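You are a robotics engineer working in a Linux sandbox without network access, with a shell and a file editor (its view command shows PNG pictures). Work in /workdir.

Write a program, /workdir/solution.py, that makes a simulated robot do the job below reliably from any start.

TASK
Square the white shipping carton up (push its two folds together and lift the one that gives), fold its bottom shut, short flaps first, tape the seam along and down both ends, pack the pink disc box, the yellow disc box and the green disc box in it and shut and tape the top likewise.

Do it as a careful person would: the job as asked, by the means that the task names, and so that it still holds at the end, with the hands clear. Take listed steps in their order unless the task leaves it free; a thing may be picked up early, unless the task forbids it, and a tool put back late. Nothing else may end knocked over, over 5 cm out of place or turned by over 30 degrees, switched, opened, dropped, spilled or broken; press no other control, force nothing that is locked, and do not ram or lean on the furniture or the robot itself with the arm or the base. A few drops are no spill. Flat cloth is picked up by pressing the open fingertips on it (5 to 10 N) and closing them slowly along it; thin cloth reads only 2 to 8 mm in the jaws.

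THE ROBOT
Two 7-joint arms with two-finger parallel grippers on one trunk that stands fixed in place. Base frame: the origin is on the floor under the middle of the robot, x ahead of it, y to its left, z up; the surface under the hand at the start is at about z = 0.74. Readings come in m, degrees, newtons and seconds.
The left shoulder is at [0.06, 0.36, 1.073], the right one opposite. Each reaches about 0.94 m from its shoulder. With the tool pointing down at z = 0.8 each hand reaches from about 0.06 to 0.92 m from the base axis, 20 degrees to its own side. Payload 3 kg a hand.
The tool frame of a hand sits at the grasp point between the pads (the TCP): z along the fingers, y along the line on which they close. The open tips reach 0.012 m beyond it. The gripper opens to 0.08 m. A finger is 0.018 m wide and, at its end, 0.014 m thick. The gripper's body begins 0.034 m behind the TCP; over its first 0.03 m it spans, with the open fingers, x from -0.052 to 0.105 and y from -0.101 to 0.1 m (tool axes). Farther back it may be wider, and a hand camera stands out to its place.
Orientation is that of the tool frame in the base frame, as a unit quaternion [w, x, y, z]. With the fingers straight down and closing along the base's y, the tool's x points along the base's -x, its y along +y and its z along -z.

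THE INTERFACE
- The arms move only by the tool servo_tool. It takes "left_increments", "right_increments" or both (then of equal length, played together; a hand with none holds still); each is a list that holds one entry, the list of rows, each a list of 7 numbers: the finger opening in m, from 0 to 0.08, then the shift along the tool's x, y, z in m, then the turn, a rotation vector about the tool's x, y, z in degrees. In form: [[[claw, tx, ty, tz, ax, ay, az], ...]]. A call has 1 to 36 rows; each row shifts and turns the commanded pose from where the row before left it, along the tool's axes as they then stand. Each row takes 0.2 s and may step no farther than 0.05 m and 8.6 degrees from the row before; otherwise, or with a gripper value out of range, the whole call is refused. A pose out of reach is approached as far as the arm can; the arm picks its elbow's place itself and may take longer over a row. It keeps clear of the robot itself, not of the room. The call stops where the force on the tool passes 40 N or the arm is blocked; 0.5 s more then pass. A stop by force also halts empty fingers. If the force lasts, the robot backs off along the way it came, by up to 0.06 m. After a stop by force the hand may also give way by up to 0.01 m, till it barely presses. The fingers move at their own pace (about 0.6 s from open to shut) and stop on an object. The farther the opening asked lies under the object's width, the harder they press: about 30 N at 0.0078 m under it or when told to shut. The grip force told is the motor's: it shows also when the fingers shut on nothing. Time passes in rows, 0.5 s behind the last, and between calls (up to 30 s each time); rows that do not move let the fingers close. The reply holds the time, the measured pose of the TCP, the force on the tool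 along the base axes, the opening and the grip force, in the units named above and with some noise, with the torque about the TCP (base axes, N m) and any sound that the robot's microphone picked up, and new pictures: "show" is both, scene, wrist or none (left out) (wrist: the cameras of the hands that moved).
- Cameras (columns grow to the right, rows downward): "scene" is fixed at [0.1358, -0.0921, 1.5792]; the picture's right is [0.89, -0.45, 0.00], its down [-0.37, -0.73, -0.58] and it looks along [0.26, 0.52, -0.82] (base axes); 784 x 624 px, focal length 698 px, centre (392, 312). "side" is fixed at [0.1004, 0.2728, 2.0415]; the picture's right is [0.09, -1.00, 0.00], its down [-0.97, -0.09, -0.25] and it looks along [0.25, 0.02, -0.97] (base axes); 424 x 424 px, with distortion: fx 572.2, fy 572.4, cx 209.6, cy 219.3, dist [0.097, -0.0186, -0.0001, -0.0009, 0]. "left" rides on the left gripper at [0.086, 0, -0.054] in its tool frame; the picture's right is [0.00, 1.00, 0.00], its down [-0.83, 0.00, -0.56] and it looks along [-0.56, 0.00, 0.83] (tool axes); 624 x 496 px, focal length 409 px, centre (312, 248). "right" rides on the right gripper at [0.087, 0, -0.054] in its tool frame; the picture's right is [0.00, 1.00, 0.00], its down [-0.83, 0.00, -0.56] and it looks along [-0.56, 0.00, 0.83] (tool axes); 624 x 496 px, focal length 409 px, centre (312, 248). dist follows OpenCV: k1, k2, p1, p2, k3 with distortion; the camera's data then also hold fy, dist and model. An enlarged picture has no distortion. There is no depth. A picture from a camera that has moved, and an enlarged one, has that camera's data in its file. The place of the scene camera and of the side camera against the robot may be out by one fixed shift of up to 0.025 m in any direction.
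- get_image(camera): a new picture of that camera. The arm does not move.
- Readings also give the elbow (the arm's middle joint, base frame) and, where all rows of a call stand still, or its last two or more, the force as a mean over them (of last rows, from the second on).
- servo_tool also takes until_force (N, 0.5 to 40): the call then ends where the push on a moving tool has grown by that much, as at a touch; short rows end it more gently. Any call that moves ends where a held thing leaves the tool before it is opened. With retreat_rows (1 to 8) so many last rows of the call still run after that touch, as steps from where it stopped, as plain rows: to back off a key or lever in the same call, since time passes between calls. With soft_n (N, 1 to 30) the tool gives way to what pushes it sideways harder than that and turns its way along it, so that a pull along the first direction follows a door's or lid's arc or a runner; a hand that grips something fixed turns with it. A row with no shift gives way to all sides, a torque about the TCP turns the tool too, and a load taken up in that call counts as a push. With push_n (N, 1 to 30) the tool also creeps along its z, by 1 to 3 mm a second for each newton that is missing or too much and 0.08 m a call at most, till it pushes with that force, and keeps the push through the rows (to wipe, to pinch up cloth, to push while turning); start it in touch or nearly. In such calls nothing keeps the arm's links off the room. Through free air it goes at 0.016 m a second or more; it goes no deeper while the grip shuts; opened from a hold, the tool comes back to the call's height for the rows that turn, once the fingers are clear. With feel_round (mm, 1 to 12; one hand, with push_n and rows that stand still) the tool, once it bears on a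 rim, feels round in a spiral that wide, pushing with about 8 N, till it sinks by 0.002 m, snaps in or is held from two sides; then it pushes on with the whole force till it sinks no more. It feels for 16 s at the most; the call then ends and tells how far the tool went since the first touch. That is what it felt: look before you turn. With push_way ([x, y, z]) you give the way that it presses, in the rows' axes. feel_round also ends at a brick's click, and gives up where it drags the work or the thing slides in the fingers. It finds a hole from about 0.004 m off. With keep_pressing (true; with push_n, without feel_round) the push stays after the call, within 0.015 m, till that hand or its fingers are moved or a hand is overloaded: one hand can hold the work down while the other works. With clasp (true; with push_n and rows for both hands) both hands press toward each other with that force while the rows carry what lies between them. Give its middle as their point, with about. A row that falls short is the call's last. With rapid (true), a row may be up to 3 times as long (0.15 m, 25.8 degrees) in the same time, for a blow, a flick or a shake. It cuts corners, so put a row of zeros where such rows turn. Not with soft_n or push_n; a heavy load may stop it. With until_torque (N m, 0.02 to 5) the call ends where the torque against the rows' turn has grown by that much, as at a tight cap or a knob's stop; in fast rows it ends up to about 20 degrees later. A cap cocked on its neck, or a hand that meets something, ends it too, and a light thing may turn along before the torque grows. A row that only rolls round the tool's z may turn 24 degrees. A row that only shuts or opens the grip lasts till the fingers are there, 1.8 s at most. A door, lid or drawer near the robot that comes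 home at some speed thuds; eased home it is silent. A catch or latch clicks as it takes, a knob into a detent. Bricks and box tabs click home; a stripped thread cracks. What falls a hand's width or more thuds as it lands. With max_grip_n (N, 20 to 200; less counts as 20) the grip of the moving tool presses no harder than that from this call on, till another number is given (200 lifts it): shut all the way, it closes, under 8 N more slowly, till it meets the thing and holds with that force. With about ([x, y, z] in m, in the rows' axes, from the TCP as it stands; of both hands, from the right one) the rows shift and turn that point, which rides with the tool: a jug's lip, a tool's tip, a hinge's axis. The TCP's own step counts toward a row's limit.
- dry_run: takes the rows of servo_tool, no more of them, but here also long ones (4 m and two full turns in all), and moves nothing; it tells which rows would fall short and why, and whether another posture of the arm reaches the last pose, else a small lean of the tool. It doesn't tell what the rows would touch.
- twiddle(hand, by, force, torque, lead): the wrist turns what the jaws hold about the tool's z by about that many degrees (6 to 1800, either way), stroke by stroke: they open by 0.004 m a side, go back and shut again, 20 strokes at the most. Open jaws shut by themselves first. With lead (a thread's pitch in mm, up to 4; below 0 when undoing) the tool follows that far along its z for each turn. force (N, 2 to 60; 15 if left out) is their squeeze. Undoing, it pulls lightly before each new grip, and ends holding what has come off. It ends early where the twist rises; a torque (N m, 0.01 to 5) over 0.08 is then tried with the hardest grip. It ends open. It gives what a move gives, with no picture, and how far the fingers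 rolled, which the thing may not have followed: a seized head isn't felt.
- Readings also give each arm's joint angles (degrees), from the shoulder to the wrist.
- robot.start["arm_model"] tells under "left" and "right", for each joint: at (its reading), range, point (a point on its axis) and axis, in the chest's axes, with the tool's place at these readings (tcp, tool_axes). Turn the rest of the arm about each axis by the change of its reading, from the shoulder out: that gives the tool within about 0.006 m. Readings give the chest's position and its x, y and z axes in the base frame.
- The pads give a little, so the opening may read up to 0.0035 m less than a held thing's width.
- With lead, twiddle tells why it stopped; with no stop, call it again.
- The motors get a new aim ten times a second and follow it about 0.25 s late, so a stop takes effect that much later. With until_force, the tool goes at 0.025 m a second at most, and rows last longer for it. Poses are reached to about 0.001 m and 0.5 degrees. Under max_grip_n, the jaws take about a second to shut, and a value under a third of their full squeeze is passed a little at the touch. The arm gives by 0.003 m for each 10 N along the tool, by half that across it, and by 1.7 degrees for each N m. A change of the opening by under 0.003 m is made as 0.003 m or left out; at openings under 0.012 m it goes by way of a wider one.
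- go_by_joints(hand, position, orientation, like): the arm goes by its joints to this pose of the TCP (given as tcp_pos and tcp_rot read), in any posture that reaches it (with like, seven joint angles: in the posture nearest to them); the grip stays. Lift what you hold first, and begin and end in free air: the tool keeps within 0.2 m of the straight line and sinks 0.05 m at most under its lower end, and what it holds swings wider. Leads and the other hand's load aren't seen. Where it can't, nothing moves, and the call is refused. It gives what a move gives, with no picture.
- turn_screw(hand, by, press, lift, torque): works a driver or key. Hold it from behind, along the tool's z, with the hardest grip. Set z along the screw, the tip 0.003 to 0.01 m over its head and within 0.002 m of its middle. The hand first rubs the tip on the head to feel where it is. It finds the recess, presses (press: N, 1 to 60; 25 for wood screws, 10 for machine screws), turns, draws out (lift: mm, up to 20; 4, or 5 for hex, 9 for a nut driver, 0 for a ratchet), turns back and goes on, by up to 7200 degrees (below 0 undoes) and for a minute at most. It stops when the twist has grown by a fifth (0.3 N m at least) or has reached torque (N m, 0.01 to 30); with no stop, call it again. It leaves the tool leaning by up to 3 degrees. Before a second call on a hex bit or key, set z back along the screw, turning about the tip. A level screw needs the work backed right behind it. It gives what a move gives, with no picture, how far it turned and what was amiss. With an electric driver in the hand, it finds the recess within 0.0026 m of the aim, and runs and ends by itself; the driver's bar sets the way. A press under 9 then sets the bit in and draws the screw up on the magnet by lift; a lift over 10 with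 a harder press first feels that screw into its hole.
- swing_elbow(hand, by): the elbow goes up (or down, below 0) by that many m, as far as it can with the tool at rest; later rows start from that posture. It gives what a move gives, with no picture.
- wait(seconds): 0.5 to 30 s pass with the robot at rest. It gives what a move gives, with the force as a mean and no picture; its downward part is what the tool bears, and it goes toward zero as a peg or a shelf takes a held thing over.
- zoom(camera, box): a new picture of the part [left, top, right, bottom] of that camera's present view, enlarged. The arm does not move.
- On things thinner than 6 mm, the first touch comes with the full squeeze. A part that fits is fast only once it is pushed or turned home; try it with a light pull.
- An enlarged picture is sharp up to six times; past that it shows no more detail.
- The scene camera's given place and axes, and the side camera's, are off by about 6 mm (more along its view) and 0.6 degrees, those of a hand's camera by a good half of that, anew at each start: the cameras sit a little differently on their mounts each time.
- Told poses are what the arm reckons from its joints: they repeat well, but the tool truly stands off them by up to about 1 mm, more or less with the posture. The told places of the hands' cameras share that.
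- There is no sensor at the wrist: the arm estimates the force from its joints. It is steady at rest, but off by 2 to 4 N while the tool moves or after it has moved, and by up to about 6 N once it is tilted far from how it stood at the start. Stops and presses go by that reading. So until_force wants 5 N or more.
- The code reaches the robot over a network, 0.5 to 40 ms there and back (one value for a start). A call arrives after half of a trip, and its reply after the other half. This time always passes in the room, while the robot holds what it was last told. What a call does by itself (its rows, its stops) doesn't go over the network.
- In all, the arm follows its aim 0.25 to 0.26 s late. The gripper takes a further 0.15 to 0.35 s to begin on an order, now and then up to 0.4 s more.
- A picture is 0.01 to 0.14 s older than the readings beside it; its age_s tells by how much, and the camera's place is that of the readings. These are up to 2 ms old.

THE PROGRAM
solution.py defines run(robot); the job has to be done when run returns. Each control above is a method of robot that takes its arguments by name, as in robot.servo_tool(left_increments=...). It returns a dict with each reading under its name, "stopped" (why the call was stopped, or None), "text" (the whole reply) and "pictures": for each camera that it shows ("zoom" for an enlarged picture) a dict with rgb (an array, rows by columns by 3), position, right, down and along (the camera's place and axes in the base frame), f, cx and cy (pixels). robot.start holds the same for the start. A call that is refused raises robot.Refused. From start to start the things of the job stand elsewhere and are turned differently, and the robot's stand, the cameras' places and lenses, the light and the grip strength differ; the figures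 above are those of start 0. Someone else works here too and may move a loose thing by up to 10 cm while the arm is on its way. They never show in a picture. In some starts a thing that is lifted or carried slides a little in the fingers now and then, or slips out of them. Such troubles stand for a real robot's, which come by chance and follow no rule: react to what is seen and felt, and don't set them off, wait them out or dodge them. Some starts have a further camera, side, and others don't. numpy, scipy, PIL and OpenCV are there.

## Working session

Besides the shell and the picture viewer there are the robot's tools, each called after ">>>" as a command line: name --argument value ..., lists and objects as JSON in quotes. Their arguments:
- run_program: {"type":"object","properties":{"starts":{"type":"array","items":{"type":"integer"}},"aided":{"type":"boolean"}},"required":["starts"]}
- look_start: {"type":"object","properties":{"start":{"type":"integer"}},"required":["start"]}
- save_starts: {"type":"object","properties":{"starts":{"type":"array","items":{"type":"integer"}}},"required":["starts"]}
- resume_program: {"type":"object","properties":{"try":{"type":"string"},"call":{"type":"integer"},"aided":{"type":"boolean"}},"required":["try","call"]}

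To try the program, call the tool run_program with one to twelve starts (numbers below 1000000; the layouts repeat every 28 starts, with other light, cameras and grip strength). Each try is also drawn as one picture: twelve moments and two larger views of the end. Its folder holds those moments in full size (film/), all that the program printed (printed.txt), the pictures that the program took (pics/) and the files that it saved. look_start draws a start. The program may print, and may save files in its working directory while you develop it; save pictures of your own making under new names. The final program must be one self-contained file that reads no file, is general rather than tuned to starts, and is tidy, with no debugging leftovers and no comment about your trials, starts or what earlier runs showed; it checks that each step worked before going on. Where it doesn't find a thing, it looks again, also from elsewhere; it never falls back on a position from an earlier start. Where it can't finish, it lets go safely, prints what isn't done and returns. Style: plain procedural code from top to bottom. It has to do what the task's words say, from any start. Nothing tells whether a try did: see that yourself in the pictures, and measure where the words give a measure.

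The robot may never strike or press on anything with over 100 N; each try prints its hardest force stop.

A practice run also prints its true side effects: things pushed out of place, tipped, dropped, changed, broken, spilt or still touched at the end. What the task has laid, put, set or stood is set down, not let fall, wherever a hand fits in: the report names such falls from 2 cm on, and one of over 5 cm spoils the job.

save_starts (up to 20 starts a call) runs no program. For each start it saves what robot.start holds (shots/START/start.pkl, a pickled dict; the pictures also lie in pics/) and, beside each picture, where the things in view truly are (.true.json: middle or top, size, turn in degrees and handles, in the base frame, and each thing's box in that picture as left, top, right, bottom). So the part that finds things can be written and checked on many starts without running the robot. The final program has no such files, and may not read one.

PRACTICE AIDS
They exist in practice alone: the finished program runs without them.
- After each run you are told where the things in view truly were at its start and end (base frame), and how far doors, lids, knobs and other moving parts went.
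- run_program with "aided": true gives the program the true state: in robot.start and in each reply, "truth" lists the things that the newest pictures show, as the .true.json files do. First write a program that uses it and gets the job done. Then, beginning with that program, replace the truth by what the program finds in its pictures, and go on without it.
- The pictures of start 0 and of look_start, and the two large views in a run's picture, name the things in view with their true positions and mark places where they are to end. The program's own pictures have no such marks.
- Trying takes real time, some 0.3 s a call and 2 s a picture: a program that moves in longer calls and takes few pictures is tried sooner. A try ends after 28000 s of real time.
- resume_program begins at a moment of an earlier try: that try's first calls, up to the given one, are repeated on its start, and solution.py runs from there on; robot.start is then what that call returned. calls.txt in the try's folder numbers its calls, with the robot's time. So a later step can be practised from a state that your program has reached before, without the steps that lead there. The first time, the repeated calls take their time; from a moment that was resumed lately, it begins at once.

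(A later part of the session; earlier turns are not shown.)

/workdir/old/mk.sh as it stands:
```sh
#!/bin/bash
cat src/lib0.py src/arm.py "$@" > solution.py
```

```bash
cd /workdir; ls; ls src old/src1; cat mk.sh show.sh; cat src/core.py
```

```text
kin.py
lay.py
mk.sh
mont.py
off.py
old
ortho.py
pics
runs
shots
show.sh
solution.py
src
start0
t1.py
v
old/src1:
arm.py
e1.py
e2.py
e3.py
e4.py
e5.py
e6.py
e7.py
e8.py
e9.py
lib0.py

src:
arm.py
core.py
dev.py
e1.py
e2.py
e3.py
e4.py
e5.py
e6.py
e7.py
e8.py
e9.py
lib0.py
#!/bin/bash
cat src/core.py src/dev.py "$@" > solution.py; python3 -m py_compile solution.py
#!/bin/bash
# show.sh [cols] [w] : montage of the s*.png of the newest run
R=$(ls -d runs/* | tail -1); python3 mont.py v/a.png ${1:-4} ${2:-480} $R/s[0-9]*.png; cut -c1-${3:-330} $R/log.txt
import re

import cv2
import numpy as np
from scipy.optimize import least_squares
from scipy.spatial.transform import Rotation

X, Y, Z = np.eye(3)
HANDS = ('left', 'right')
TABLE = 0.74
TIP = np.array([0, 0, 0.012])
S = {}


class Snag(Exception):
    """A step did not work out."""


# ---------------------------------------------------------------- geometry

def sin(degrees):
    return np.sin(np.radians(degrees))


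def cos(degrees):
    return np.cos(np.radians(degrees))


def unit(v):
    return np.array(v, float) / np.linalg.norm(v)


def rot(axis, degrees):
    return Rotation.from_rotvec(unit(axis) * np.radians(degrees)).as_matrix()


def heading(degrees):
    return np.array([cos(degrees), sin(degrees), 0])


def azimuth(v):
    return np.degrees(np.arctan2(v[1], v[0]))


def wrap(degrees, period=360):
    return (degrees + period / 2) % period - period / 2


def turn_between(R0, R1):
    return Rotation.from_matrix(R0.T @ R1).as_rotvec(degrees=True)


def frame(z, x):
    """Axes with this z, and x as near to the given one as can be."""
    z = unit(z)
    x = unit(x - z * (x @ z))
    return np.column_stack([x, np.cross(z, x), z])


def leaning(way, degrees):
    """The direction that leans from straight down toward a level way."""
    return way * sin(degrees) - Z * cos(degrees)


def tip_at(point, R, opening, tip=TIP):
    """The hand pose that puts a point of the fingers (tool axes) at a place."""
    return point - R @ np.array(tip), R, opening


def raised(pose, by):
    return (pose[0] + by * Z,) + tuple(pose[1:])


def between(start, path, step, turn):
    """The poses at even steps from start through each pose of the path, as a list per leg."""
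    legs = []
    for end in path:
        by = turn_between(start[1], end[1])
        count = int(np.ceil(max(np.linalg.norm(end[0] - start[0]) / step, np.linalg.norm(by) / turn, 1e-6) - 1e-9))
        legs.append((start, end, by, max(count, 1)))
        start = end
    return legs


def along(leg, share):
    start, end, by, _ = leg
    return start[0] + (end[0] - start[0]) * share, start[1] @ Rotation.from_rotvec(by * share, degrees=True).as_matrix()


# ---------------------------------------------------------------- moving the hands

def measured(hand):
    w, x, y, z = S['reply'][hand + '_tcp_rot']
    return np.array(S['reply'][hand + '_tcp_pos']), Rotation.from_quat([x, y, z, w]).as_matrix()


def force(hand):
    return np.array(S['reply'][hand + '_ft_force'])


def jaws(hand):
    return S['reply'][hand + '_gripper_width']


def joints(hand):
    return np.array(S['reply'][hand + '_joint angles'], float)


def take_reply(reply):
    S['reply'] = reply
    for line in re.findall(r'heard: (.*)', reply['text']):
        S['heard'] += re.findall(r'[a-z]+', line)
    return reply


def sync(hand):
    S[hand] = measured(hand) + (S[hand][2],)


def servo(left=None, right=None, step=0.04, turn=8, hold=0, **options):
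    """Leads the hands through their poses (place, axes, opening), leg by leg together. Tells why it stopped."""
    paths = {h: p if isinstance(p, list) else [p] for h, p in zip(HANDS, (left, right)) if p is not None}
    count = max(len(p) for p in paths.values())
    legs = {h: between(S[h], p + p[-1:] * (count - len(p)), step, turn) for h, p in paths.items()}
    poses = {h: [S[h]] for h in paths}
    for k in range(count):
        rows = max(legs[h][k][3] for h in paths)
        for h in paths:
            poses[h] += [along(legs[h][k], (i + 1) / rows) + (legs[h][k][1][2],) for i in range(rows)]
    for h in paths:
        poses[h] += poses[h][-1:] * hold
    for first in range(0, len(poses[h]) - 1, 36):
        rows = {}
        for h in paths:
            part = poses[h][first:first + 37]
            rows[h + '_increments'] = [[[float(v) for v in (b[2], *(a[1].T @ (b[0] - a[0])), *turn_between(a[1], b[1]))]
                                        for a, b in zip(part, part[1:])]]
            S[h] = part[-1]
        reply = take_reply(S['robot'].servo_tool(**rows, **options))
        trace(paths)
        if reply['stopped'] or 'commanded pose' in reply['text'] or 'push_n' in options:
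            for h in paths:
                sync(h)
        if reply['stopped']:
            return reply['stopped']
    return None


def work(left=None, right=None, **options):
    """A move that may touch things, and must get to its end."""
    stopped = servo(left, right, **options)
    if stopped:
        raise Snag('a move was stopped: ' + stopped)


def move(left=None, right=None, **options):
    """A move through free air; what it misses its end by is made good."""
    work(left, right, **options)
    for hand, path in zip(HANDS, (left, right)):
        for attempt in range(3):
            aim, (place, axes) = S[hand], measured(hand)
            if path is None or np.linalg.norm(aim[0] - place) < 0.002 and np.linalg.norm(turn_between(aim[1], axes)) < 0.8:
                break
            if attempt == 2:
                if np.linalg.norm(aim[0] - place) > 0.01:
                    sync(hand)
                    raise Snag('the %s hand does not reach its place' % hand)
            else:
                sync(hand)
                work(**{hand: aim}, step=0.02, turn=4, hold=1)


def shifted(hand, by):
    return (S[hand][0] + by,) + S[hand][1:]


def set_jaws(hand, opening):
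    work(**{hand: S[hand][:2] + (opening,)}, hold=3)
    return jaws(hand)


def pause(seconds):
    take_reply(S['robot'].wait(seconds=seconds))


# ---------------------------------------------------------------- choosing the arms' postures

BALL_RADII = np.array([.075, .075, .065, .065, .065, .065, .05, .05, .05, .06, .055, .055, .055, .038, .038, .038, .028, .02])
HAND_BALLS = 13
TOOL_BALLS = np.array([[0, 0, -.245], [0, 0, -.2], [0, 0, -.15], [0, -.068, -.07], [0, 0, -.07], [0, .068, -.07],
                       [.093, 0, -.068], [0, 0, -.005]])


def arm_chain(hand, Q):
    """Tool places, tool axes, joint points and joint axes for a batch of joint readings."""
    model = S['arms'][hand]
    R, t, points, axes = np.tile(np.eye(3), (len(Q), 1, 1)), np.tile(S['chest'], (len(Q), 1)), [], []
    for i in range(7):
        axis, point = unit(model['axis'][i]), np.array(model['point'][i])
        points.append(R @ point + t)
        axes.append(R @ axis)
        Ri = Rotation.from_rotvec((Q[:, i:i + 1] - model['at'][i]) * axis, degrees=True).as_matrix()
        t, R = t + np.einsum('nij,nj->ni', R, point - Ri @ point), R @ Ri
    return R @ np.array(model['tcp']) + t, R @ np.array(model['tool_axes']).T, np.stack(points, 1), np.stack(axes, 1)


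def arm_balls(hand, Q):
    """The middles of the balls that cover the arm, from the upper arm to the fingers."""
    p, R, points, axes = arm_chain(hand, Q)
    shoulder, upper, elbow, wrist = (points[:, i] for i in (1, 2, 3, 4))
    balls = [(shoulder + upper) / 2, upper, elbow + 0.05 * axes[:, 3], elbow - 0.05 * axes[:, 3]]
    balls += [wrist + back * axes[:, 4] for back in (0.3, 0.2)]
    balls += [wrist + back * axes[:, 4] - 0.085 * axes[:, 5] for back in (0.13, 0.06, 0)] + [wrist]
    return np.concatenate([np.stack(balls, 1), p[:, None] + TOOL_BALLS @ R.transpose(0, 2, 1)], 1)


def arm_solve(hand, Q, place, axes, rounds):
    """Moves each posture to the pose by the least joint motion, as the servo does."""
    for left in range(rounds, -1, -1):
        p, R, points, joint_axes = arm_chain(hand, Q)
        miss = np.hstack([place - p, 0.3 * Rotation.from_matrix(axes @ R.transpose(0, 2, 1)).as_rotvec()])
        if not left:
            return Q, np.linalg.norm(miss, axis=1)
        J = np.concatenate([np.cross(joint_axes, p[:, None] - points), 0.3 * joint_axes], 2)
        dq = (J @ np.linalg.solve(J.transpose(0, 2, 1) @ J + 1e-4 * np.eye(6), miss[..., None]))[..., 0]
        Q = Q + np.degrees(dq / np.maximum(1, np.abs(dq).max(1, keepdims=True) / 0.4))


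def shortfall(room, wanted):
    return np.clip(1 - room / wanted, 0, None) ** 2


def posture_cost(hand, Q, other):
    """Grows near the joints' ends, the room's wall, the things on the table and the other arm's balls."""
    low, high = np.array(S['arms'][hand]['range']).T
    low[3] = 25
    margin = np.minimum(Q - low, high - Q)
    cost = shortfall(margin, 25).sum(1) + 20 * (margin.min(1) < 2)
    balls = arm_balls(hand, Q)
    normal, distance = S['wall']
    cost += 6 * shortfall((distance - balls @ normal - BALL_RADII).min(1), 0.05)
    cost += 3 * shortfall((balls[..., 2] - BALL_RADII)[:, :HAND_BALLS].min(1) - TABLE - 0.08, 0.05)
    cost += 0.3 * shortfall(balls[:, 2:4, 2].mean(1) - 1.0, 0.3)
    gaps = np.linalg.norm(balls[:, None, :, None] - other[None, :, None], axis=4) - BALL_RADII[:, None] - BALL_RADII
    gaps[..., HAND_BALLS:, HAND_BALLS:] = 1
    return cost + 4 * shortfall(gaps.min((1, 2, 3)), 0.06)


def follow(hand, Q, path, other):
    """The worst cost of each posture as the servo leads it along the path, and the postures on the way."""
    worst, track = posture_cost(hand, Q, other), [Q]
    for leg in between(path[0], path[1:], 0.04, 10):
        for i in range(leg[3]):
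            Q, miss = arm_solve(hand, Q, *along(leg, (i + 1) / leg[3]), 3)
            jump = np.clip(np.abs(Q - track[-1]).max(1) / 22 - 1, 0, None)
            worst = np.maximum(worst, posture_cost(hand, Q, other) + 1000 * miss * (miss > 0.001) + 3 * jump)
            track.append(Q)
    return worst, np.stack(track, 1)


def postures(hand, pose):
    """A spread of the postures that reach a pose."""
    low, high = np.array(S['arms'][hand]['range']).T
    spread = (-60, -30, 0, 30, 60)
    Q = np.array([joints(hand)] + [[a, 25, b, 120, c, 55, 0] for a in spread for b in spread for c in (-110, -40, 40, 110)])
    twist = Rotation.from_matrix(arm_chain(hand, Q)[1].transpose(0, 2, 1) @ pose[1]).as_quat()
    Q[:, 6] -= np.degrees(2 * np.arctan2(twist[:, 2], twist[:, 3]))
    Q, miss = arm_solve(hand, Q, pose[0], pose[1], 20)
    Q = wrap(Q - (low + high) / 2) + (low + high) / 2
    Q = Q[(miss < 0.001) & (Q > low).all(1) & (Q < high).all(1)]
    return Q[np.unique(np.round(Q / 8), axis=0, return_index=True)[1]]


def other_arm(hand):
    other = HANDS[hand == 'left']
    return arm_balls(other, joints(other)[None])


def plan(hand, path, other=None):
    """The postures at the path's first pose, the best first: (rank, cost on the path, postures along the path)."""
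    Q, now, standing = postures(hand, path[0]), joints(hand), other_arm(hand)
    if not len(Q):
        return []
    cost, track = follow(hand, Q, path, standing if other is None else other)
    start, way = measured(hand)[0], np.zeros(len(Q))
    for share in np.linspace(0.1, 0.9, 7):
        midway = now + (Q - now) * share
        place = arm_chain(hand, midway)[0]
        stray = np.linalg.norm(place - start - (path[0][0] - start) * share, axis=1)
        sunk = min(start[2], path[0][0][2]) - place[:, 2]
        way = np.maximum(way, posture_cost(hand, midway, standing) + 2 * (stray > 0.18) + 2 * (sunk > 0.045))
    rank = cost + 0.7 * way + 0.07 * (np.abs(Q - now)[:, :6].sum(1) / 90) ** 2
    return [(rank[k], cost[k], track[k]) for k in np.argsort(rank)]


def clear_height(axes):
    """How high the tool must be, turned this way, for the whole hand to pass over all that stands on the table."""
    return S['tallest'] + 0.07 - ((TOOL_BALLS @ axes.T)[:, 2] - BALL_RADII[-len(TOOL_BALLS):]).min()


def above(pose):
    return raised(pose, max(0, clear_height(pose[1]) - pose[0][2]))


def rise(*hands):
    low = {h: above(S[h]) for h in hands if above(S[h])[0][2] > S[h][0][2] + 0.005}
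    if low:
        work(**low)


def reach(hand, path, other=None):
    """Takes the hand over the path's first pose, in the posture that suits the path. Gives the balls that it will sweep."""
    rise(hand)
    start = above(path[0])
    options = plan(hand, [start] + path, other)
    stay, track = follow(hand, joints(hand)[None], [S[hand], start], other_arm(hand))
    onward, rest = follow(hand, track[:, -1], [start] + path, other_arm(hand) if other is None else other)
    options.append((max(stay[0], onward[0]) - 0.25, max(stay[0], onward[0]), None))
    for rank, cost, track in sorted(options, key=lambda option: option[0])[:6]:
        if cost > 15:
            continue
        if track is None:
            track = rest[0]
            move(**{hand: start})
        else:
            x, y, z, w = Rotation.from_matrix(start[1]).as_quat()
            try:
                reply = take_reply(S['robot'].go_by_joints(hand=hand, position=start[0].tolist(), like=track[0].tolist(),
                                                           orientation=[float(v) for v in (w, x, y, z)]))
            except S['robot'].Refused:
                continue
            sync(hand)
            if reply['stopped']:
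                raise Snag('a move was stopped: ' + reply['stopped'])
            move(**{hand: start})
        trace_plan(hand, rank, cost, track)
        return arm_balls(hand, track[np.linspace(0, len(track) - 1, 6).astype(int)])
    raise Snag('the %s arm has no posture for the next move' % hand)


def reach_both(left, right):
    rise(*HANDS)
    reach('right', right, reach('left', left))


def park(hand):
    side = 1 if hand == 'left' else -1
    reach(hand, [(np.array([0.42, 0.02 + 0.3 * side, 1.12]), frame(-Z, -X), 0.08)])


def begin(robot):
    S.update(robot=robot, heard=[], arms=robot.start['arm_model'], chest=np.array(robot.start['chest position']))
    S.update(wall=(Y, 0.54), tallest=1.01)
    take_reply(robot.start)
    for hand in HANDS:
        S[hand] = measured(hand) + (min(jaws(hand), 0.08),)
```

```bash
cd /workdir; cat src/dev.py; cat off.py; cat lay.py; cat src/lib0.py | head -150
```

```text
import pickle, time, builtins
_LOG = open('log.txt', 'w')
def print(*a):
    _LOG.write(' '.join(str(x) for x in a) + '\n'); _LOG.flush()
def I(v): return ','.join('%d' % round(x) for x in v)
KNOWN = ('time_s', 'left_', 'right_', 'chest', 'left joints allow', 'right joints allow', 'stops so far', 'hardest press', 'force stops')
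def trace(hands):
    r = S['reply']; S['calls'] = S.get('calls', 0) + 1
    for l in r['text'].split('\n'):
        if not l.startswith(KNOWN) and not (l.startswith('heard') and S.get('quiet')): print('     !! t=%.1f' % r['time_s'], l[:130])
def trace_plan(hand, rank, cost, track):
    if S.get('plans', 1) and (cost > 1.0 or S.get('plans') == 2): print('   reach', hand, 'rank %.1f cost %.1f' % (rank, cost), I(track[0]), '->', I(track[-1]), '| now', I(joints(hand)))
def note(tag, *hands, q=False):
    r = S['reply']; s = '[%s] t=%.1f' % (tag, r['time_s'])
    for h in hands:
        s += ' | %s p=%s e=%s F=%s' % (h[0].upper(), I(measured(h)[0] * 1000), I((measured(h)[0] - S[h][0]) * 1000), I(force(h)))
        if S[h][2] < 0.005: s += ' g=%.1f' % (jaws(h) * 1000)
        if q: s += ' q=%s' % I(joints(h))
    print(s)
def save(name, pic):
    cv2.imwrite(name + '.png', pic['rgb'][:, :, ::-1]); pickle.dump(pic, open(name + '.pkl', 'wb'))
def truth(r):
    T = {}
    for t in r.get('truth') or []:
        n = t['name'].replace('white shipping carton', 'C').strip()
        if n == 'disc box': T.setdefault('boxes', []).append(t)
        else: T[n] = t
    return T
def brief(T):
    s = ''
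    for k, t in T.items():
        if k != 'boxes' and 'now' in t and abs(t['now']) > 1.5 and k not in ('C back wall',) and not (k == 'C left wall' and 'C right wall' in T): s += ' %s=%.0f' % (''.join(w[0] for w in k.split()[1:]), t['now'])
    for k in S.get('watch', ('C',)):
        for t in (T.get(k, []) if k == 'boxes' else [T[k]] if k in T else []):
            s += ' | %s %s yaw %d tilt %s' % (k[:3], I(np.array(t.get('centre', t.get('top'))) * 1000), t.get('yaw'), t.get('tilt'))
    return s
def snap(tag='', cam='side', keep=True):
    r = S['robot'].get_image(camera=cam); T = truth(r); S['n'] = S.get('n', 0) + 1
    if keep: save('s%02d_%s' % (S['n'], tag), r['pictures'][cam])
    print('   <%s>' % tag + brief(T))
    return T
def zoomP(cam, P, half, tag):
    c = S.setdefault('cams', {}).get(cam) or S['robot'].get_image(camera=cam)['pictures'][cam]; S['cams'][cam] = c
    d = np.array(P) - c['position']; u = c['cx'] + c['f'] * (d @ c['right']) / (d @ c['along']); v = c['cy'] + c['f'] * (d @ c['down']) / (d @ c['along'])
    r = S['robot'].zoom(camera=cam, box=[max(0, int(u - half)), max(0, int(v - half)), int(u + half), int(v + half)]); S['n'] = S.get('n', 0) + 1
    save('s%02d_%s' % (S['n'], tag), r['pictures']['zoom'])
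def resume(robot, start=22):
    s0 = pickle.load(open('/workdir/shots/%d/start.pkl' % start, 'rb'))
    for k in ('arm_model', 'chest position'): robot.start.setdefault(k, s0[k])
    begin(robot)
    for h in HANDS:
        if robot.start[h + '_finger_force'] > 10: S[h] = S[h][:2] + (0.0,)
import pickle,time
_p=print
exec((open('/workdir/src/lib0.py').read()+open('/workdir/src/arm.py').read()).replace("open('log.txt','w')","open('/dev/null','w')")); print=_p
class Fake: start=pickle.load(open('/workdir/shots/22/start.pkl','rb'))
init(Fake)
def plan(h,path,now=None,tag=''):
    t=time.time(); q,c,e=best_posture(h,path,now)
    print(tag,h,None if q is None else (I(q),'cost %.2f'%c,I(e),'elbow',I(100*arm_chain(h,q[None])[2][0,3]),I(100*arm_chain(h,e[None])[2][0,3])))
    return e
import json,glob,pickle,numpy as np,cv2
from ortho import ortho
def things(s):
    T={}; boxes=[]
    for f in glob.glob('shots/%d/pics/*.true.json'%s):
        for t in json.load(open(f))['things']:
            if t['name']=='disc box':
                if not any(np.allclose(t['centre'],b['centre']) for b in boxes): boxes.append(t)
            else: T[t['name']]=t
    if 'white shipping carton' not in T:
        for n,off in (('back wall',0.14),('left wall',-0.03),('right wall',0.17)):
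            t=T.get('white shipping carton '+n)
            if t:
                w=-np.array(t['axis']); u=np.array([w[1],-w[0],0]); T['white shipping carton']=dict(centre=list(np.array(t['centre'])-off*u),yaw=float(np.degrees(np.arctan2(u[1],u[0])))); break
    return T,boxes
if __name__=='__main__':
  ims=[]
  for s in range(28):
    st=pickle.load(open('shots/%d/start.pkl'%s,'rb')); res=0.004
    a=ortho(st['pictures']['scene'],[0,0,0.74],[0,-1,0],[1,0,0],(-0.7,0.75),(0.15,1.1),res,0)
    b=ortho(st['pictures']['side'],[0,0,0.74],[0,-1,0],[1,0,0],(-0.7,0.75),(0.15,1.1),res,0)
    im=np.where(a.sum(2,keepdims=True)>0,a,b).copy()
    P=lambda p:(int((0.7-p[1])/res),int((1.1-p[0])/res))
    T,boxes=things(s)
    def rect(c,yaw,x0,x1,y0,y1,col):
        u=np.array([np.cos(np.radians(yaw)),np.sin(np.radians(yaw))]); w=np.array([-u[1],u[0]])
        cv2.polylines(im,[np.array([P(np.array(c[:2])+u*x+w*y) for x,y in((x0,y0),(x1,y0),(x1,y1),(x0,y1))])],True,col,1)
    c=T['white shipping carton']; rect(c['centre'],c['yaw'],-.1,.24,-.12,.12,(255,0,0))
    for b in boxes: rect(b['centre'],b['yaw'],-.038,.038,-.016,.016,(255,0,255))
    if 'red tape gun' in T: g=T['red tape gun']; rect(g['centre'],g['yaw'],-.153,.153,-.063,.063,(0,0,255))
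    if 'leaflet' in T: g=T['leaflet']; rect(g['centre'],g['yaw'],-g['size'][0]/2,g['size'][0]/2,-g['size'][1]/2,g['size'][1]/2,(0,255,0))
    cv2.line(im,P((0.5,0.7)),P((0.5,-0.75)),(0,255,255),1); cv2.line(im,P((0.15,0)),P((1.1,0)),(0,255,255),1)
    cv2.putText(im,str(s),(2,16),0,0.6,(0,255,255),2); ims.append(im)
  ims+= [np.zeros_like(im)]*2
  cv2.imwrite('v/a.png',np.vstack([np.hstack(ims[i:i+5]) for i in range(0,30,5)]))
import numpy as np, cv2, pickle
from scipy.spatial.transform import Rotation as Rot

S = {}
_LOG = open('log.txt','w')
def print(*a):
    _LOG.write(' '.join(str(x) for x in a)+'\n'); _LOG.flush()
X, Y, Z = np.eye(3)
def Rq(q): return Rot.from_quat([q[1], q[2], q[3], q[0]]).as_matrix()
def qR(R):
    x, y, z, w = Rot.from_matrix(R).as_quat(); return [float(w), float(x), float(y), float(z)]
def rot(axis, deg):
    a = np.array(axis, float); return Rot.from_rotvec(a / np.linalg.norm(a) * np.radians(deg)).as_matrix()
def unit(v):
    v = np.array(v, float); return v / np.linalg.norm(v)
def frame(z, y=None, x=None):
    z = unit(z)
    if y is not None:
        y = np.array(y, float); y = unit(y - z * (y @ z)); x = np.cross(y, z)
    else:
        x = np.array(x, float); x = unit(x - z * (x @ z)); y = np.cross(z, x)
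    return np.column_stack([x, y, z])
def sin(d): return np.sin(np.radians(d))
def cos(d): return np.cos(np.radians(d))
DOWN = frame([0, 0, -1], [0, 1, 0])
def init(robot):
    S['robot'] = robot; S['last'] = robot.start; S['n'] = 0
    S['arms'] = robot.start['arm_model']; S['chest'] = np.array([0, 0, 1.073]); S['left_way'] = Y
    for h in ('left', 'right'):
        S[h] = [np.array(robot.start[h + '_tcp_pos']), Rq(robot.start[h + '_tcp_rot']), min(0.08, robot.start[h + '_gripper_width'])]
        if robot.start[h + '_finger_force'] > 10: S[h][2] = 0.0
def meas(h):
    r = S['last']; return np.array(r[h + '_tcp_pos']), Rq(r[h + '_tcp_rot'])
def sync(h):
    S[h][0], S[h][1] = meas(h)
def go(left=None, right=None, step=0.04, turn=8.0, hold=0, tag='', **kw):
    """left/right: a waypoint (p,R[,g]) or list of them"""
    paths = {h: (w if isinstance(w, list) else [w]) for h, w in (('left', left), ('right', right)) if w is not None}
    m = max(len(w) for w in paths.values())
    cur = {h: list(S[h]) for h in paths}; rows = {h: [] for h in paths}; poses = {h: [] for h in paths}
    for k in range(m):
        seg = {}; n = 1
        for h, w in paths.items():
            wp = w[min(k, len(w) - 1)]; p0, R0, g0 = cur[h]
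            p = p0 if wp[0] is None else np.array(wp[0], float); R = R0 if wp[1] is None else wp[1]; g = wp[2] if len(wp) > 2 else g0
            rv = Rot.from_matrix(R0.T @ R).as_rotvec()
            n = int(max(n, np.ceil(np.linalg.norm(p - p0) / step - 1e-6), np.ceil(np.degrees(np.linalg.norm(rv)) / turn - 1e-6)))
            seg[h] = (p0, R0, p, rv, g); cur[h] = [p, R, g]
        for h, (p0, R0, p, rv, g) in seg.items():
            pa, Ra = p0, R0
            for i in range(1, n + 1):
                pb = p0 + (p - p0) * i / n; Rb = R0 @ Rot.from_rotvec(rv * i / n).as_matrix()
                rows[h].append([float(v) for v in (g, *(Ra.T @ (pb - pa)), *np.degrees(Rot.from_matrix(Ra.T @ Rb).as_rotvec()))]); pa, Ra = pb, Rb
                poses[h].append([pb, Rb, g])
    for h in paths:
        for _ in range(hold): rows[h].append([float(cur[h][2])] + [0.0] * 6); poses[h].append(poses[h][-1])
    N = len(next(iter(rows.values())))
    show = kw.pop('show', None)
    for k in range(0, N, 36):
        a = dict(kw)
        if show and k + 36 >= N: a['show'] = show
        r = S['robot'].servo_tool(**{h + '_increments': [rows[h][k:k + 36]] for h in paths}, **a); S['last'] = r
        for h in paths: S[h] = list(poses[h][min(k + 35, N - 1)])
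        if r['stopped'] or 'commanded pose' in r['text'] or 'push_n' in kw or 'soft_n' in kw:
            for h in paths: sync(h)
            if r['stopped']: break
    report(tag, paths)
    return r
KNOWN = ('time_s', 'left_', 'right_', 'chest', 'left joints allow', 'right joints allow', 'stops so far')
def I(v): return ','.join('%d' % round(x) for x in v)
def report(tag, hands):
    r = S['last']; s = '[%s] t=%.1f' % (tag, r['time_s'])
    for h in hands:
        e = (meas(h)[0] - S[h][0]) * 1000
        s += ' | %s p=%s e=%s F=%s' % (h[0].upper(), I(meas(h)[0] * 1000), I(e), I(r[h + '_ft_force']))
        if S.get('torque'): s += ' T=%s' % r[h + '_torque']
        if S[h][2] < 0.005: s += ' g=%.1f' % (r[h + '_gripper_width'] * 1000)
        if S.get('joints'): s += ' q=%s el=%s' % (I(r[h + '_joint angles']), I(np.array(r[h + '_elbow']) * 100))
    if tag or r['stopped']: print(s)
    for l in r['text'].split('\n'):
        if not l.startswith(KNOWN): print('     !!', l[:110])
def save(name, pic):
    cv2.imwrite(name + '.png', pic['rgb'][:, :, ::-1]); pickle.dump(pic, open(name + '.pkl', 'wb'))
def truth(r=None):
    r = r or S['last']; T = {}
    for t in r.get('truth') or []: T[t['name'].replace('white shipping carton', 'C').strip()] = t
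    return T
def snap(tag='', cam='scene', full=False):
    r = S['robot'].get_image(camera=cam); T = truth(r); S['n'] += 1
    save('s%02d_%s' % (S['n'], tag), r['pictures'][cam])
    s = '   <%s>' % tag
    for k, t in T.items():
        if 'now' in t and abs(t['now']) > 1.5 and k != 'C back wall': s += ' %s=%.0f' % (''.join(w[0] for w in k.split()[1:]), t['now'])
    for k, t in T.items():
        if 'now' not in t and k in S.get('watch',('C',)): s += ' | %s %s yaw %s tilt %s %s' % (k, t.get('centre', t.get('top')), t.get('yaw'), t.get('tilt'), t.get('foot_top_z', ''))
    print(s)
    if full: print(r.get('truth'))
    return T
CAM_P = np.array([0.0865, 0, -0.054])
CAM_R = np.column_stack([[0, 1, 0], [-0.828, 0, -0.5607], [-0.5607, 0, 0.828]])
def cam_pose(eye, target, right):
    Rc = frame(np.array(target, float) - eye, x=right); R = Rc @ CAM_R.T
    return np.array(eye) - R @ CAM_P, R
def zoom_at(h, P, half, name):
    p, R = meas(h); d = (R @ CAM_R).T @ (np.array(P) - p - R @ CAM_P)
    u, v = 312 + 409 * d[0] / d[2], 248 + 409 * d[1] / d[2]
    r = S['robot'].zoom(camera=h, box=[max(0, int(u - half)), max(0, int(v - half * .8)), min(624, int(u + half)), min(496, int(v + half * .8))]); save(name, r['pictures']['zoom'])
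def tipat(P, R, g=None, off=(0, 0, 0.012)):
    p = np.array(P, float) - R @ np.array(off)
    return (p, R) if g is None else (p, R, g)
ROLLER = np.array([0.141,-0.0505,0.0])
def grasp_rel(beta, gx=-0.036, gz=0.002, sgn=-1):
    return np.array([gx,-0.0185,gz]), frame([sin(beta),0,-cos(beta)], x=sgn*np.array([cos(beta),0,sin(beta)]))
def gun_R(travel, lean):
    t = unit(travel); gz = np.cross(-Z, -t)
    return rot(np.cross(Z, t), lean) @ np.column_stack([-Z, -t, gz])
def gun_tool(P, Rg, rel):
    return (np.array(P) + Rg @ (rel[0] - ROLLER), Rg @ rel[1], 0.0)
def resume(robot):
    robot.start['arm_model']=robot.start.get('arm_model') or pickle.load(open('/workdir/shots/22/start.pkl','rb'))['arm_model']
    init(robot); S['watch']=('C',)
def wait(s):
    while s>0:
        S['last']=S['robot'].wait(seconds=min(s,30)); s-=30
def settle(h,tag=''):
    p,R,g=S[h]; m=meas(h)
    if tag: print('   settle',tag,I((m[0]-p)*1000),np.round(np.degrees(Rot.from_matrix(m[1]@R.T).as_rotvec()),1))
    sync(h); go(**{h:(p,R,g)},hold=2)
def zoomP(cam,P,half,tag):
    c=S.setdefault('cams',{}).get(cam) or S['robot'].get_image(camera=cam)['pictures'][cam]; S['cams'][cam]=c
    d=np.array(P)-c['position']; u=c['cx']+c['f']*(d@c['right'])/(d@c['along']); v=c['cy']+c['f']*(d@c['down'])/(d@c['along'])
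    r=S['robot'].zoom(camera=cam,box=[max(0,int(u-half)),max(0,int(v-half)),int(u+half),int(v+half)]); S['n']+=1
    save('s%02d_%s'%(S['n'],tag),r['pictures']['zoom']); return r
```

```bash
cd /workdir; cat src/e4.py; echo ------; cat src/e6.py; echo ------; cat src/e8.py; echo -----; cat src/e9.py
```

```text
def run(robot):
    init(robot); S['watch']=('C',); S['joints']=1
    C = np.array([0.57,0.19,0.74]); u = -Y; w = X
    PL = C - 0.1*u; PR = C + 0.24*u; A = C + 0.1*u
    RL = RR = frame(-Z, x=u)
    go((PL - 0.03*u + 0.25*Z, RL, 0.04), (PR + 0.03*u + 0.2*Z, RR, 0.04))
    go(tipat(PL - 0.02*u + 0.02*Z, RL), tipat(PR + 0.02*u + 0.02*Z, RR), step=0.02)
    go([tipat(PL - 0.02*u + .0005*Z, RL),tipat(PL - 0.009*u + .0005*Z, RL)], tipat(PR + 0.02*u + .001*Z, RR), step=0.005)
    def poses(th,rho,pre,sh):
        a=A-sh*u
        pl=a-(0.2*cos(rho)-pre/2)*u+(0.2*sin(rho)+0.004)*Z; pr=a+(0.14*cos(th-rho)-pre/2)*u+(0.14*sin(th-rho)+0.003)*Z
        tl=max(0,th-rho-22); tr=max(0,rho-48)
        return tipat(pl,frame(-Z*cos(tl)+u*sin(tl),x=u),off=(0.009,0,0.0085)), tipat(pr,frame(-Z*cos(tr)-u*sin(tr),x=u),off=(-0.009,0,0.005))
    def arc(keys,tag,hold=2):
        keys=np.array(keys,float); ps=[]
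        for a,b in zip(keys,keys[1:]):
            n=int(np.ceil(max(abs(b-a)*[1/4,1/3,300,100]))); ps+=[poses(*(a+(b-a)*i/n)) for i in range(1,n+1)]
        go([p[0] for p in ps],[p[1] for p in ps],hold=hold,tag=tag); snap(tag,'side')
    go(*poses(2,0,0,0),step=0.005)
    arc([(2,0,0.0,0),(2,0,0.02,0),(6,0,0.026,0),(12,0,0.022,0),(20,0,0.016,0),(45,25,0.01,0),(90,53,0.004,0)],'a90',5)
    arc([(90,53,0.004,0),(122,65,0.003,0)],'a122',5)
    for k in range(3):
        S['last']=r=robot.wait(seconds=6); print(r['left_ft_force'],r['right_ft_force'])
    arc([(122,65,0.003,0),(160,80,0.0,0)],'a160',5)
    for k in range(2):
        S['last']=r=robot.wait(seconds=3); print(r['left_ft_force'],r['right_ft_force'])
    arc([(160,80,0.0,0),(130,70,0.002,0.03)],'a130',5)
    arc([(130,70,0.002,0.03),(105,72,0.002,0.06)],'a105',5)
    arc([(105,72,0.002,0.06),(85,72,0.0,0.06)],'a85',5)
    go((S['left'][0]-0.03*u+0.05*Z,None),(S['right'][0]+0.03*u+0.03*Z,None),step=0.006,tag='off'); snap('free','side')
    robot.wait(seconds=20); snap('free10','side')
------
def run(robot):
    resume(robot); S['joints']=1
    c=np.array([0.5695,0.111,0.91]); c2=np.array([0.57,0.08,0.91])
    go(left=(S['left'][0]+0.1*Z+0.05*Y,None),right=(S['right'][0]+0.1*Z,None))
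    def fold(s,phi,r=0.05,dz=0,tau=35,sig=15):
        d=-s*Y
        R=rot(np.cross(Z,d),-tau)@frame(-Z*cos(sig)-X*sin(sig),x=-X)
        H=c2-0.1015*d-0.0035*Z
        P=H+r*(sin(phi)*d+cos(phi)*Z)+0.010*(sin(phi)*Z-cos(phi)*d)
        return tipat(P+dz*Z,R,0.0,off=(0,0,0.003))
    swing('left',[(np.array([0.5,0.33,1.15]),fold(1,0)[1]),fold(1,-25),fold(1,90)])
    def pin(t,dz=0,g=0.0):
        Q=rot(Z,-90*t); return (c+(c2-c)*t+Q@(-0.0715*Y)+(0.058+dz)*Z,Q@DOWN,g)
    swing('right',[pin(0,0.15),pin(0),pin(.5),pin(1)])
    go(right=[pin(0,0.05,0.04),pin(0,0,0.04)],step=0.02); go(right=pin(0),hold=5,tag='pinch')
    go(right=[pin(t) for t in np.linspace(0,1,16)],hold=2,tag='turned'); snap('turned','side')
    go(right=pin(1,0,0.04),hold=4); go(right=[pin(1,0.08,0.04),fold(-1,-25,dz=0.12)]); snap('let','side')
    def both(l,tag,**k):
        go([fold(1,*a) for a in l],[fold(-1,*a) for a in l],hold=2,tag=tag,**k); snap(tag,'side')
    both([(-25,0.05,0.1),(-25,)],'pre'); S['joints']=0
    both([(a,) for a in range(-20,31,10)],'30'); both([(a,) for a in range(30,61,10)],'60'); both([(a,) for a in range(60,91,10)],'90')
    both([(20,0.06)],'rel'); wait(20); snap('rel20','side')
    both([(a,) for a in range(30,91,10)],'90b'); wait(60); both([(20,0.06)],'relhold')
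    both([(a,) for a in range(30,106,5)],'105'); both([(20,0.06)],'relover')
------
def run(robot):
    resume(robot); S['joints']=0
    c=np.array([0.554,0.0505,0.91])
    RH=frame(-Z,x=Y)
    def at(s,a,h,tau=45):
        d=-s*Y
        return tipat(c+(a-0.0715)*d+h*Z,frame(-Z*cos(tau)+d*sin(tau),x=-d),0.08)
    P=[(-0.03,0.069),(0.002,0.069),(0.014,0.061),(0.026,0.050),(0.038,0.035),(0.046,0.022),(0.048,0.0085)]
    go(left=tipat(c+0.038*Y+0.05*Z,RH,0.08),right=at(-1,*P[0]),hold=2,tag='above')
    go(left=tipat(c+0.038*Y-0.006*Z,RH,0.08),step=0.006,hold=3,tag='shorts'); snap('shorts','side')
    for p in P[1:]:
        go(right=at(-1,*p),hold=3,step=0.005,tag='A'); snap('A','side')
    go(left=[tipat(c+0.038*Y+0.1*Z,RH,0.08),at(1,-0.03,0.11),at(1,*P[0])],step=0.02,hold=2,tag='preB'); snap('preB','side')
    for p in P[1:]:
        r=go(left=at(1,*p),hold=3,step=0.005,tag='B'); snap('B','side')
        if r['stopped']: return
    go(at(1,0.048,0.005),at(-1,0.048,0.005),hold=3,tag='press'); snap('press','side')
    wait(20)
    go([at(1,*p) for p in P[::-1]],[at(-1,*p) for p in P[::-1]],hold=2,tag='rel'); snap('rel','side')
-----
def run(robot):
    resume(robot); S['joints']=1; S['watch']=('red tape gun',)
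    c=np.array([0.55,0.0505,0.9115]); t=-X
    rel = grasp_rel(12, gx=-0.035)
    def gun(a,h,psi): return gun_tool(c+a*t+h*Z,gun_R(t,psi),rel)
    def look(tag,d=0.05): zoomP('side',c+d*X,80,tag)
    k=-18
    go(right=gun(-0.135,0.03,k),turn=4,step=0.02,tag='up',hold=2); settle('right','up')
    go(right=gun(-0.125,-0.05,k),step=0.01,hold=4,tag='near'); S['joints']=0; S['torque']=1
    for a in np.arange(0.118,0.106,-0.001):
        r=go(right=gun(-a,-0.05,k),step=0.002,hold=4,tag='press %.3f'%a)
        if 'rip' in r['text']: break
    a-=0.001; S['torque']=0
    look('press',0.1)
    go(right=gun(-a,-0.002,k),step=0.004,hold=2,tag='wall'); look('wall',0.1)
    go(right=[gun(-0.102-(a-0.102)*cos(b),-0.002+0.013*sin(b),k) for b in (20,40,60,90)],step=0.003,hold=2,tag='corner'); look('corner',0.1)
    go(right=[gun(-0.09,0.0095,k),gun(0.02,0.0095,10)],step=0.004,hold=2,tag='top'); look('top')
    go(left=(S['left'][0]+0.03*Z,None),step=0.01); snap('let','side')
    RL=frame(-Z*cos(45)-Y*sin(45),x=Y)
    def hold(dz): return tipat(c+0.03*X+0.052*Y+dz*Z,RL,0.04,off=(0.009,0,0.012))
    go(left=[(S['left'][0]+0.15*Y+0.03*Z,None),tipat(c+0.2*Y+0.08*Z,RL),hold(0.03)],step=0.03); settle('left')
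    go(left=hold(-0.004),step=0.003,hold=3,tag='hold'); snap('hold','side'); S['joints']=1
    go(right=gun(0.098,0.0095,60),step=0.004,turn=3,hold=2,tag='top'); look('top',-0.03)
    go(right=[gun(0.098+0.0135*sin(b),-0.002+0.0115*cos(b),60) for b in (20,40,60,90)],step=0.003,hold=2,tag='corner'); S['joints']=0
    go(right=gun(0.1125,-0.05,65),step=0.004,hold=2,tag='wall'); snap('wall','scene')
    for psi in (55,45,35,25,15):
        go(right=gun(0.1125,-0.05,psi),turn=3,hold=2,tag='tip %d'%psi)
    snap('tip','scene')
    go(right=gun(0.16,-0.04,15),step=0.004,hold=2,tag='away'); snap('away','scene')
```

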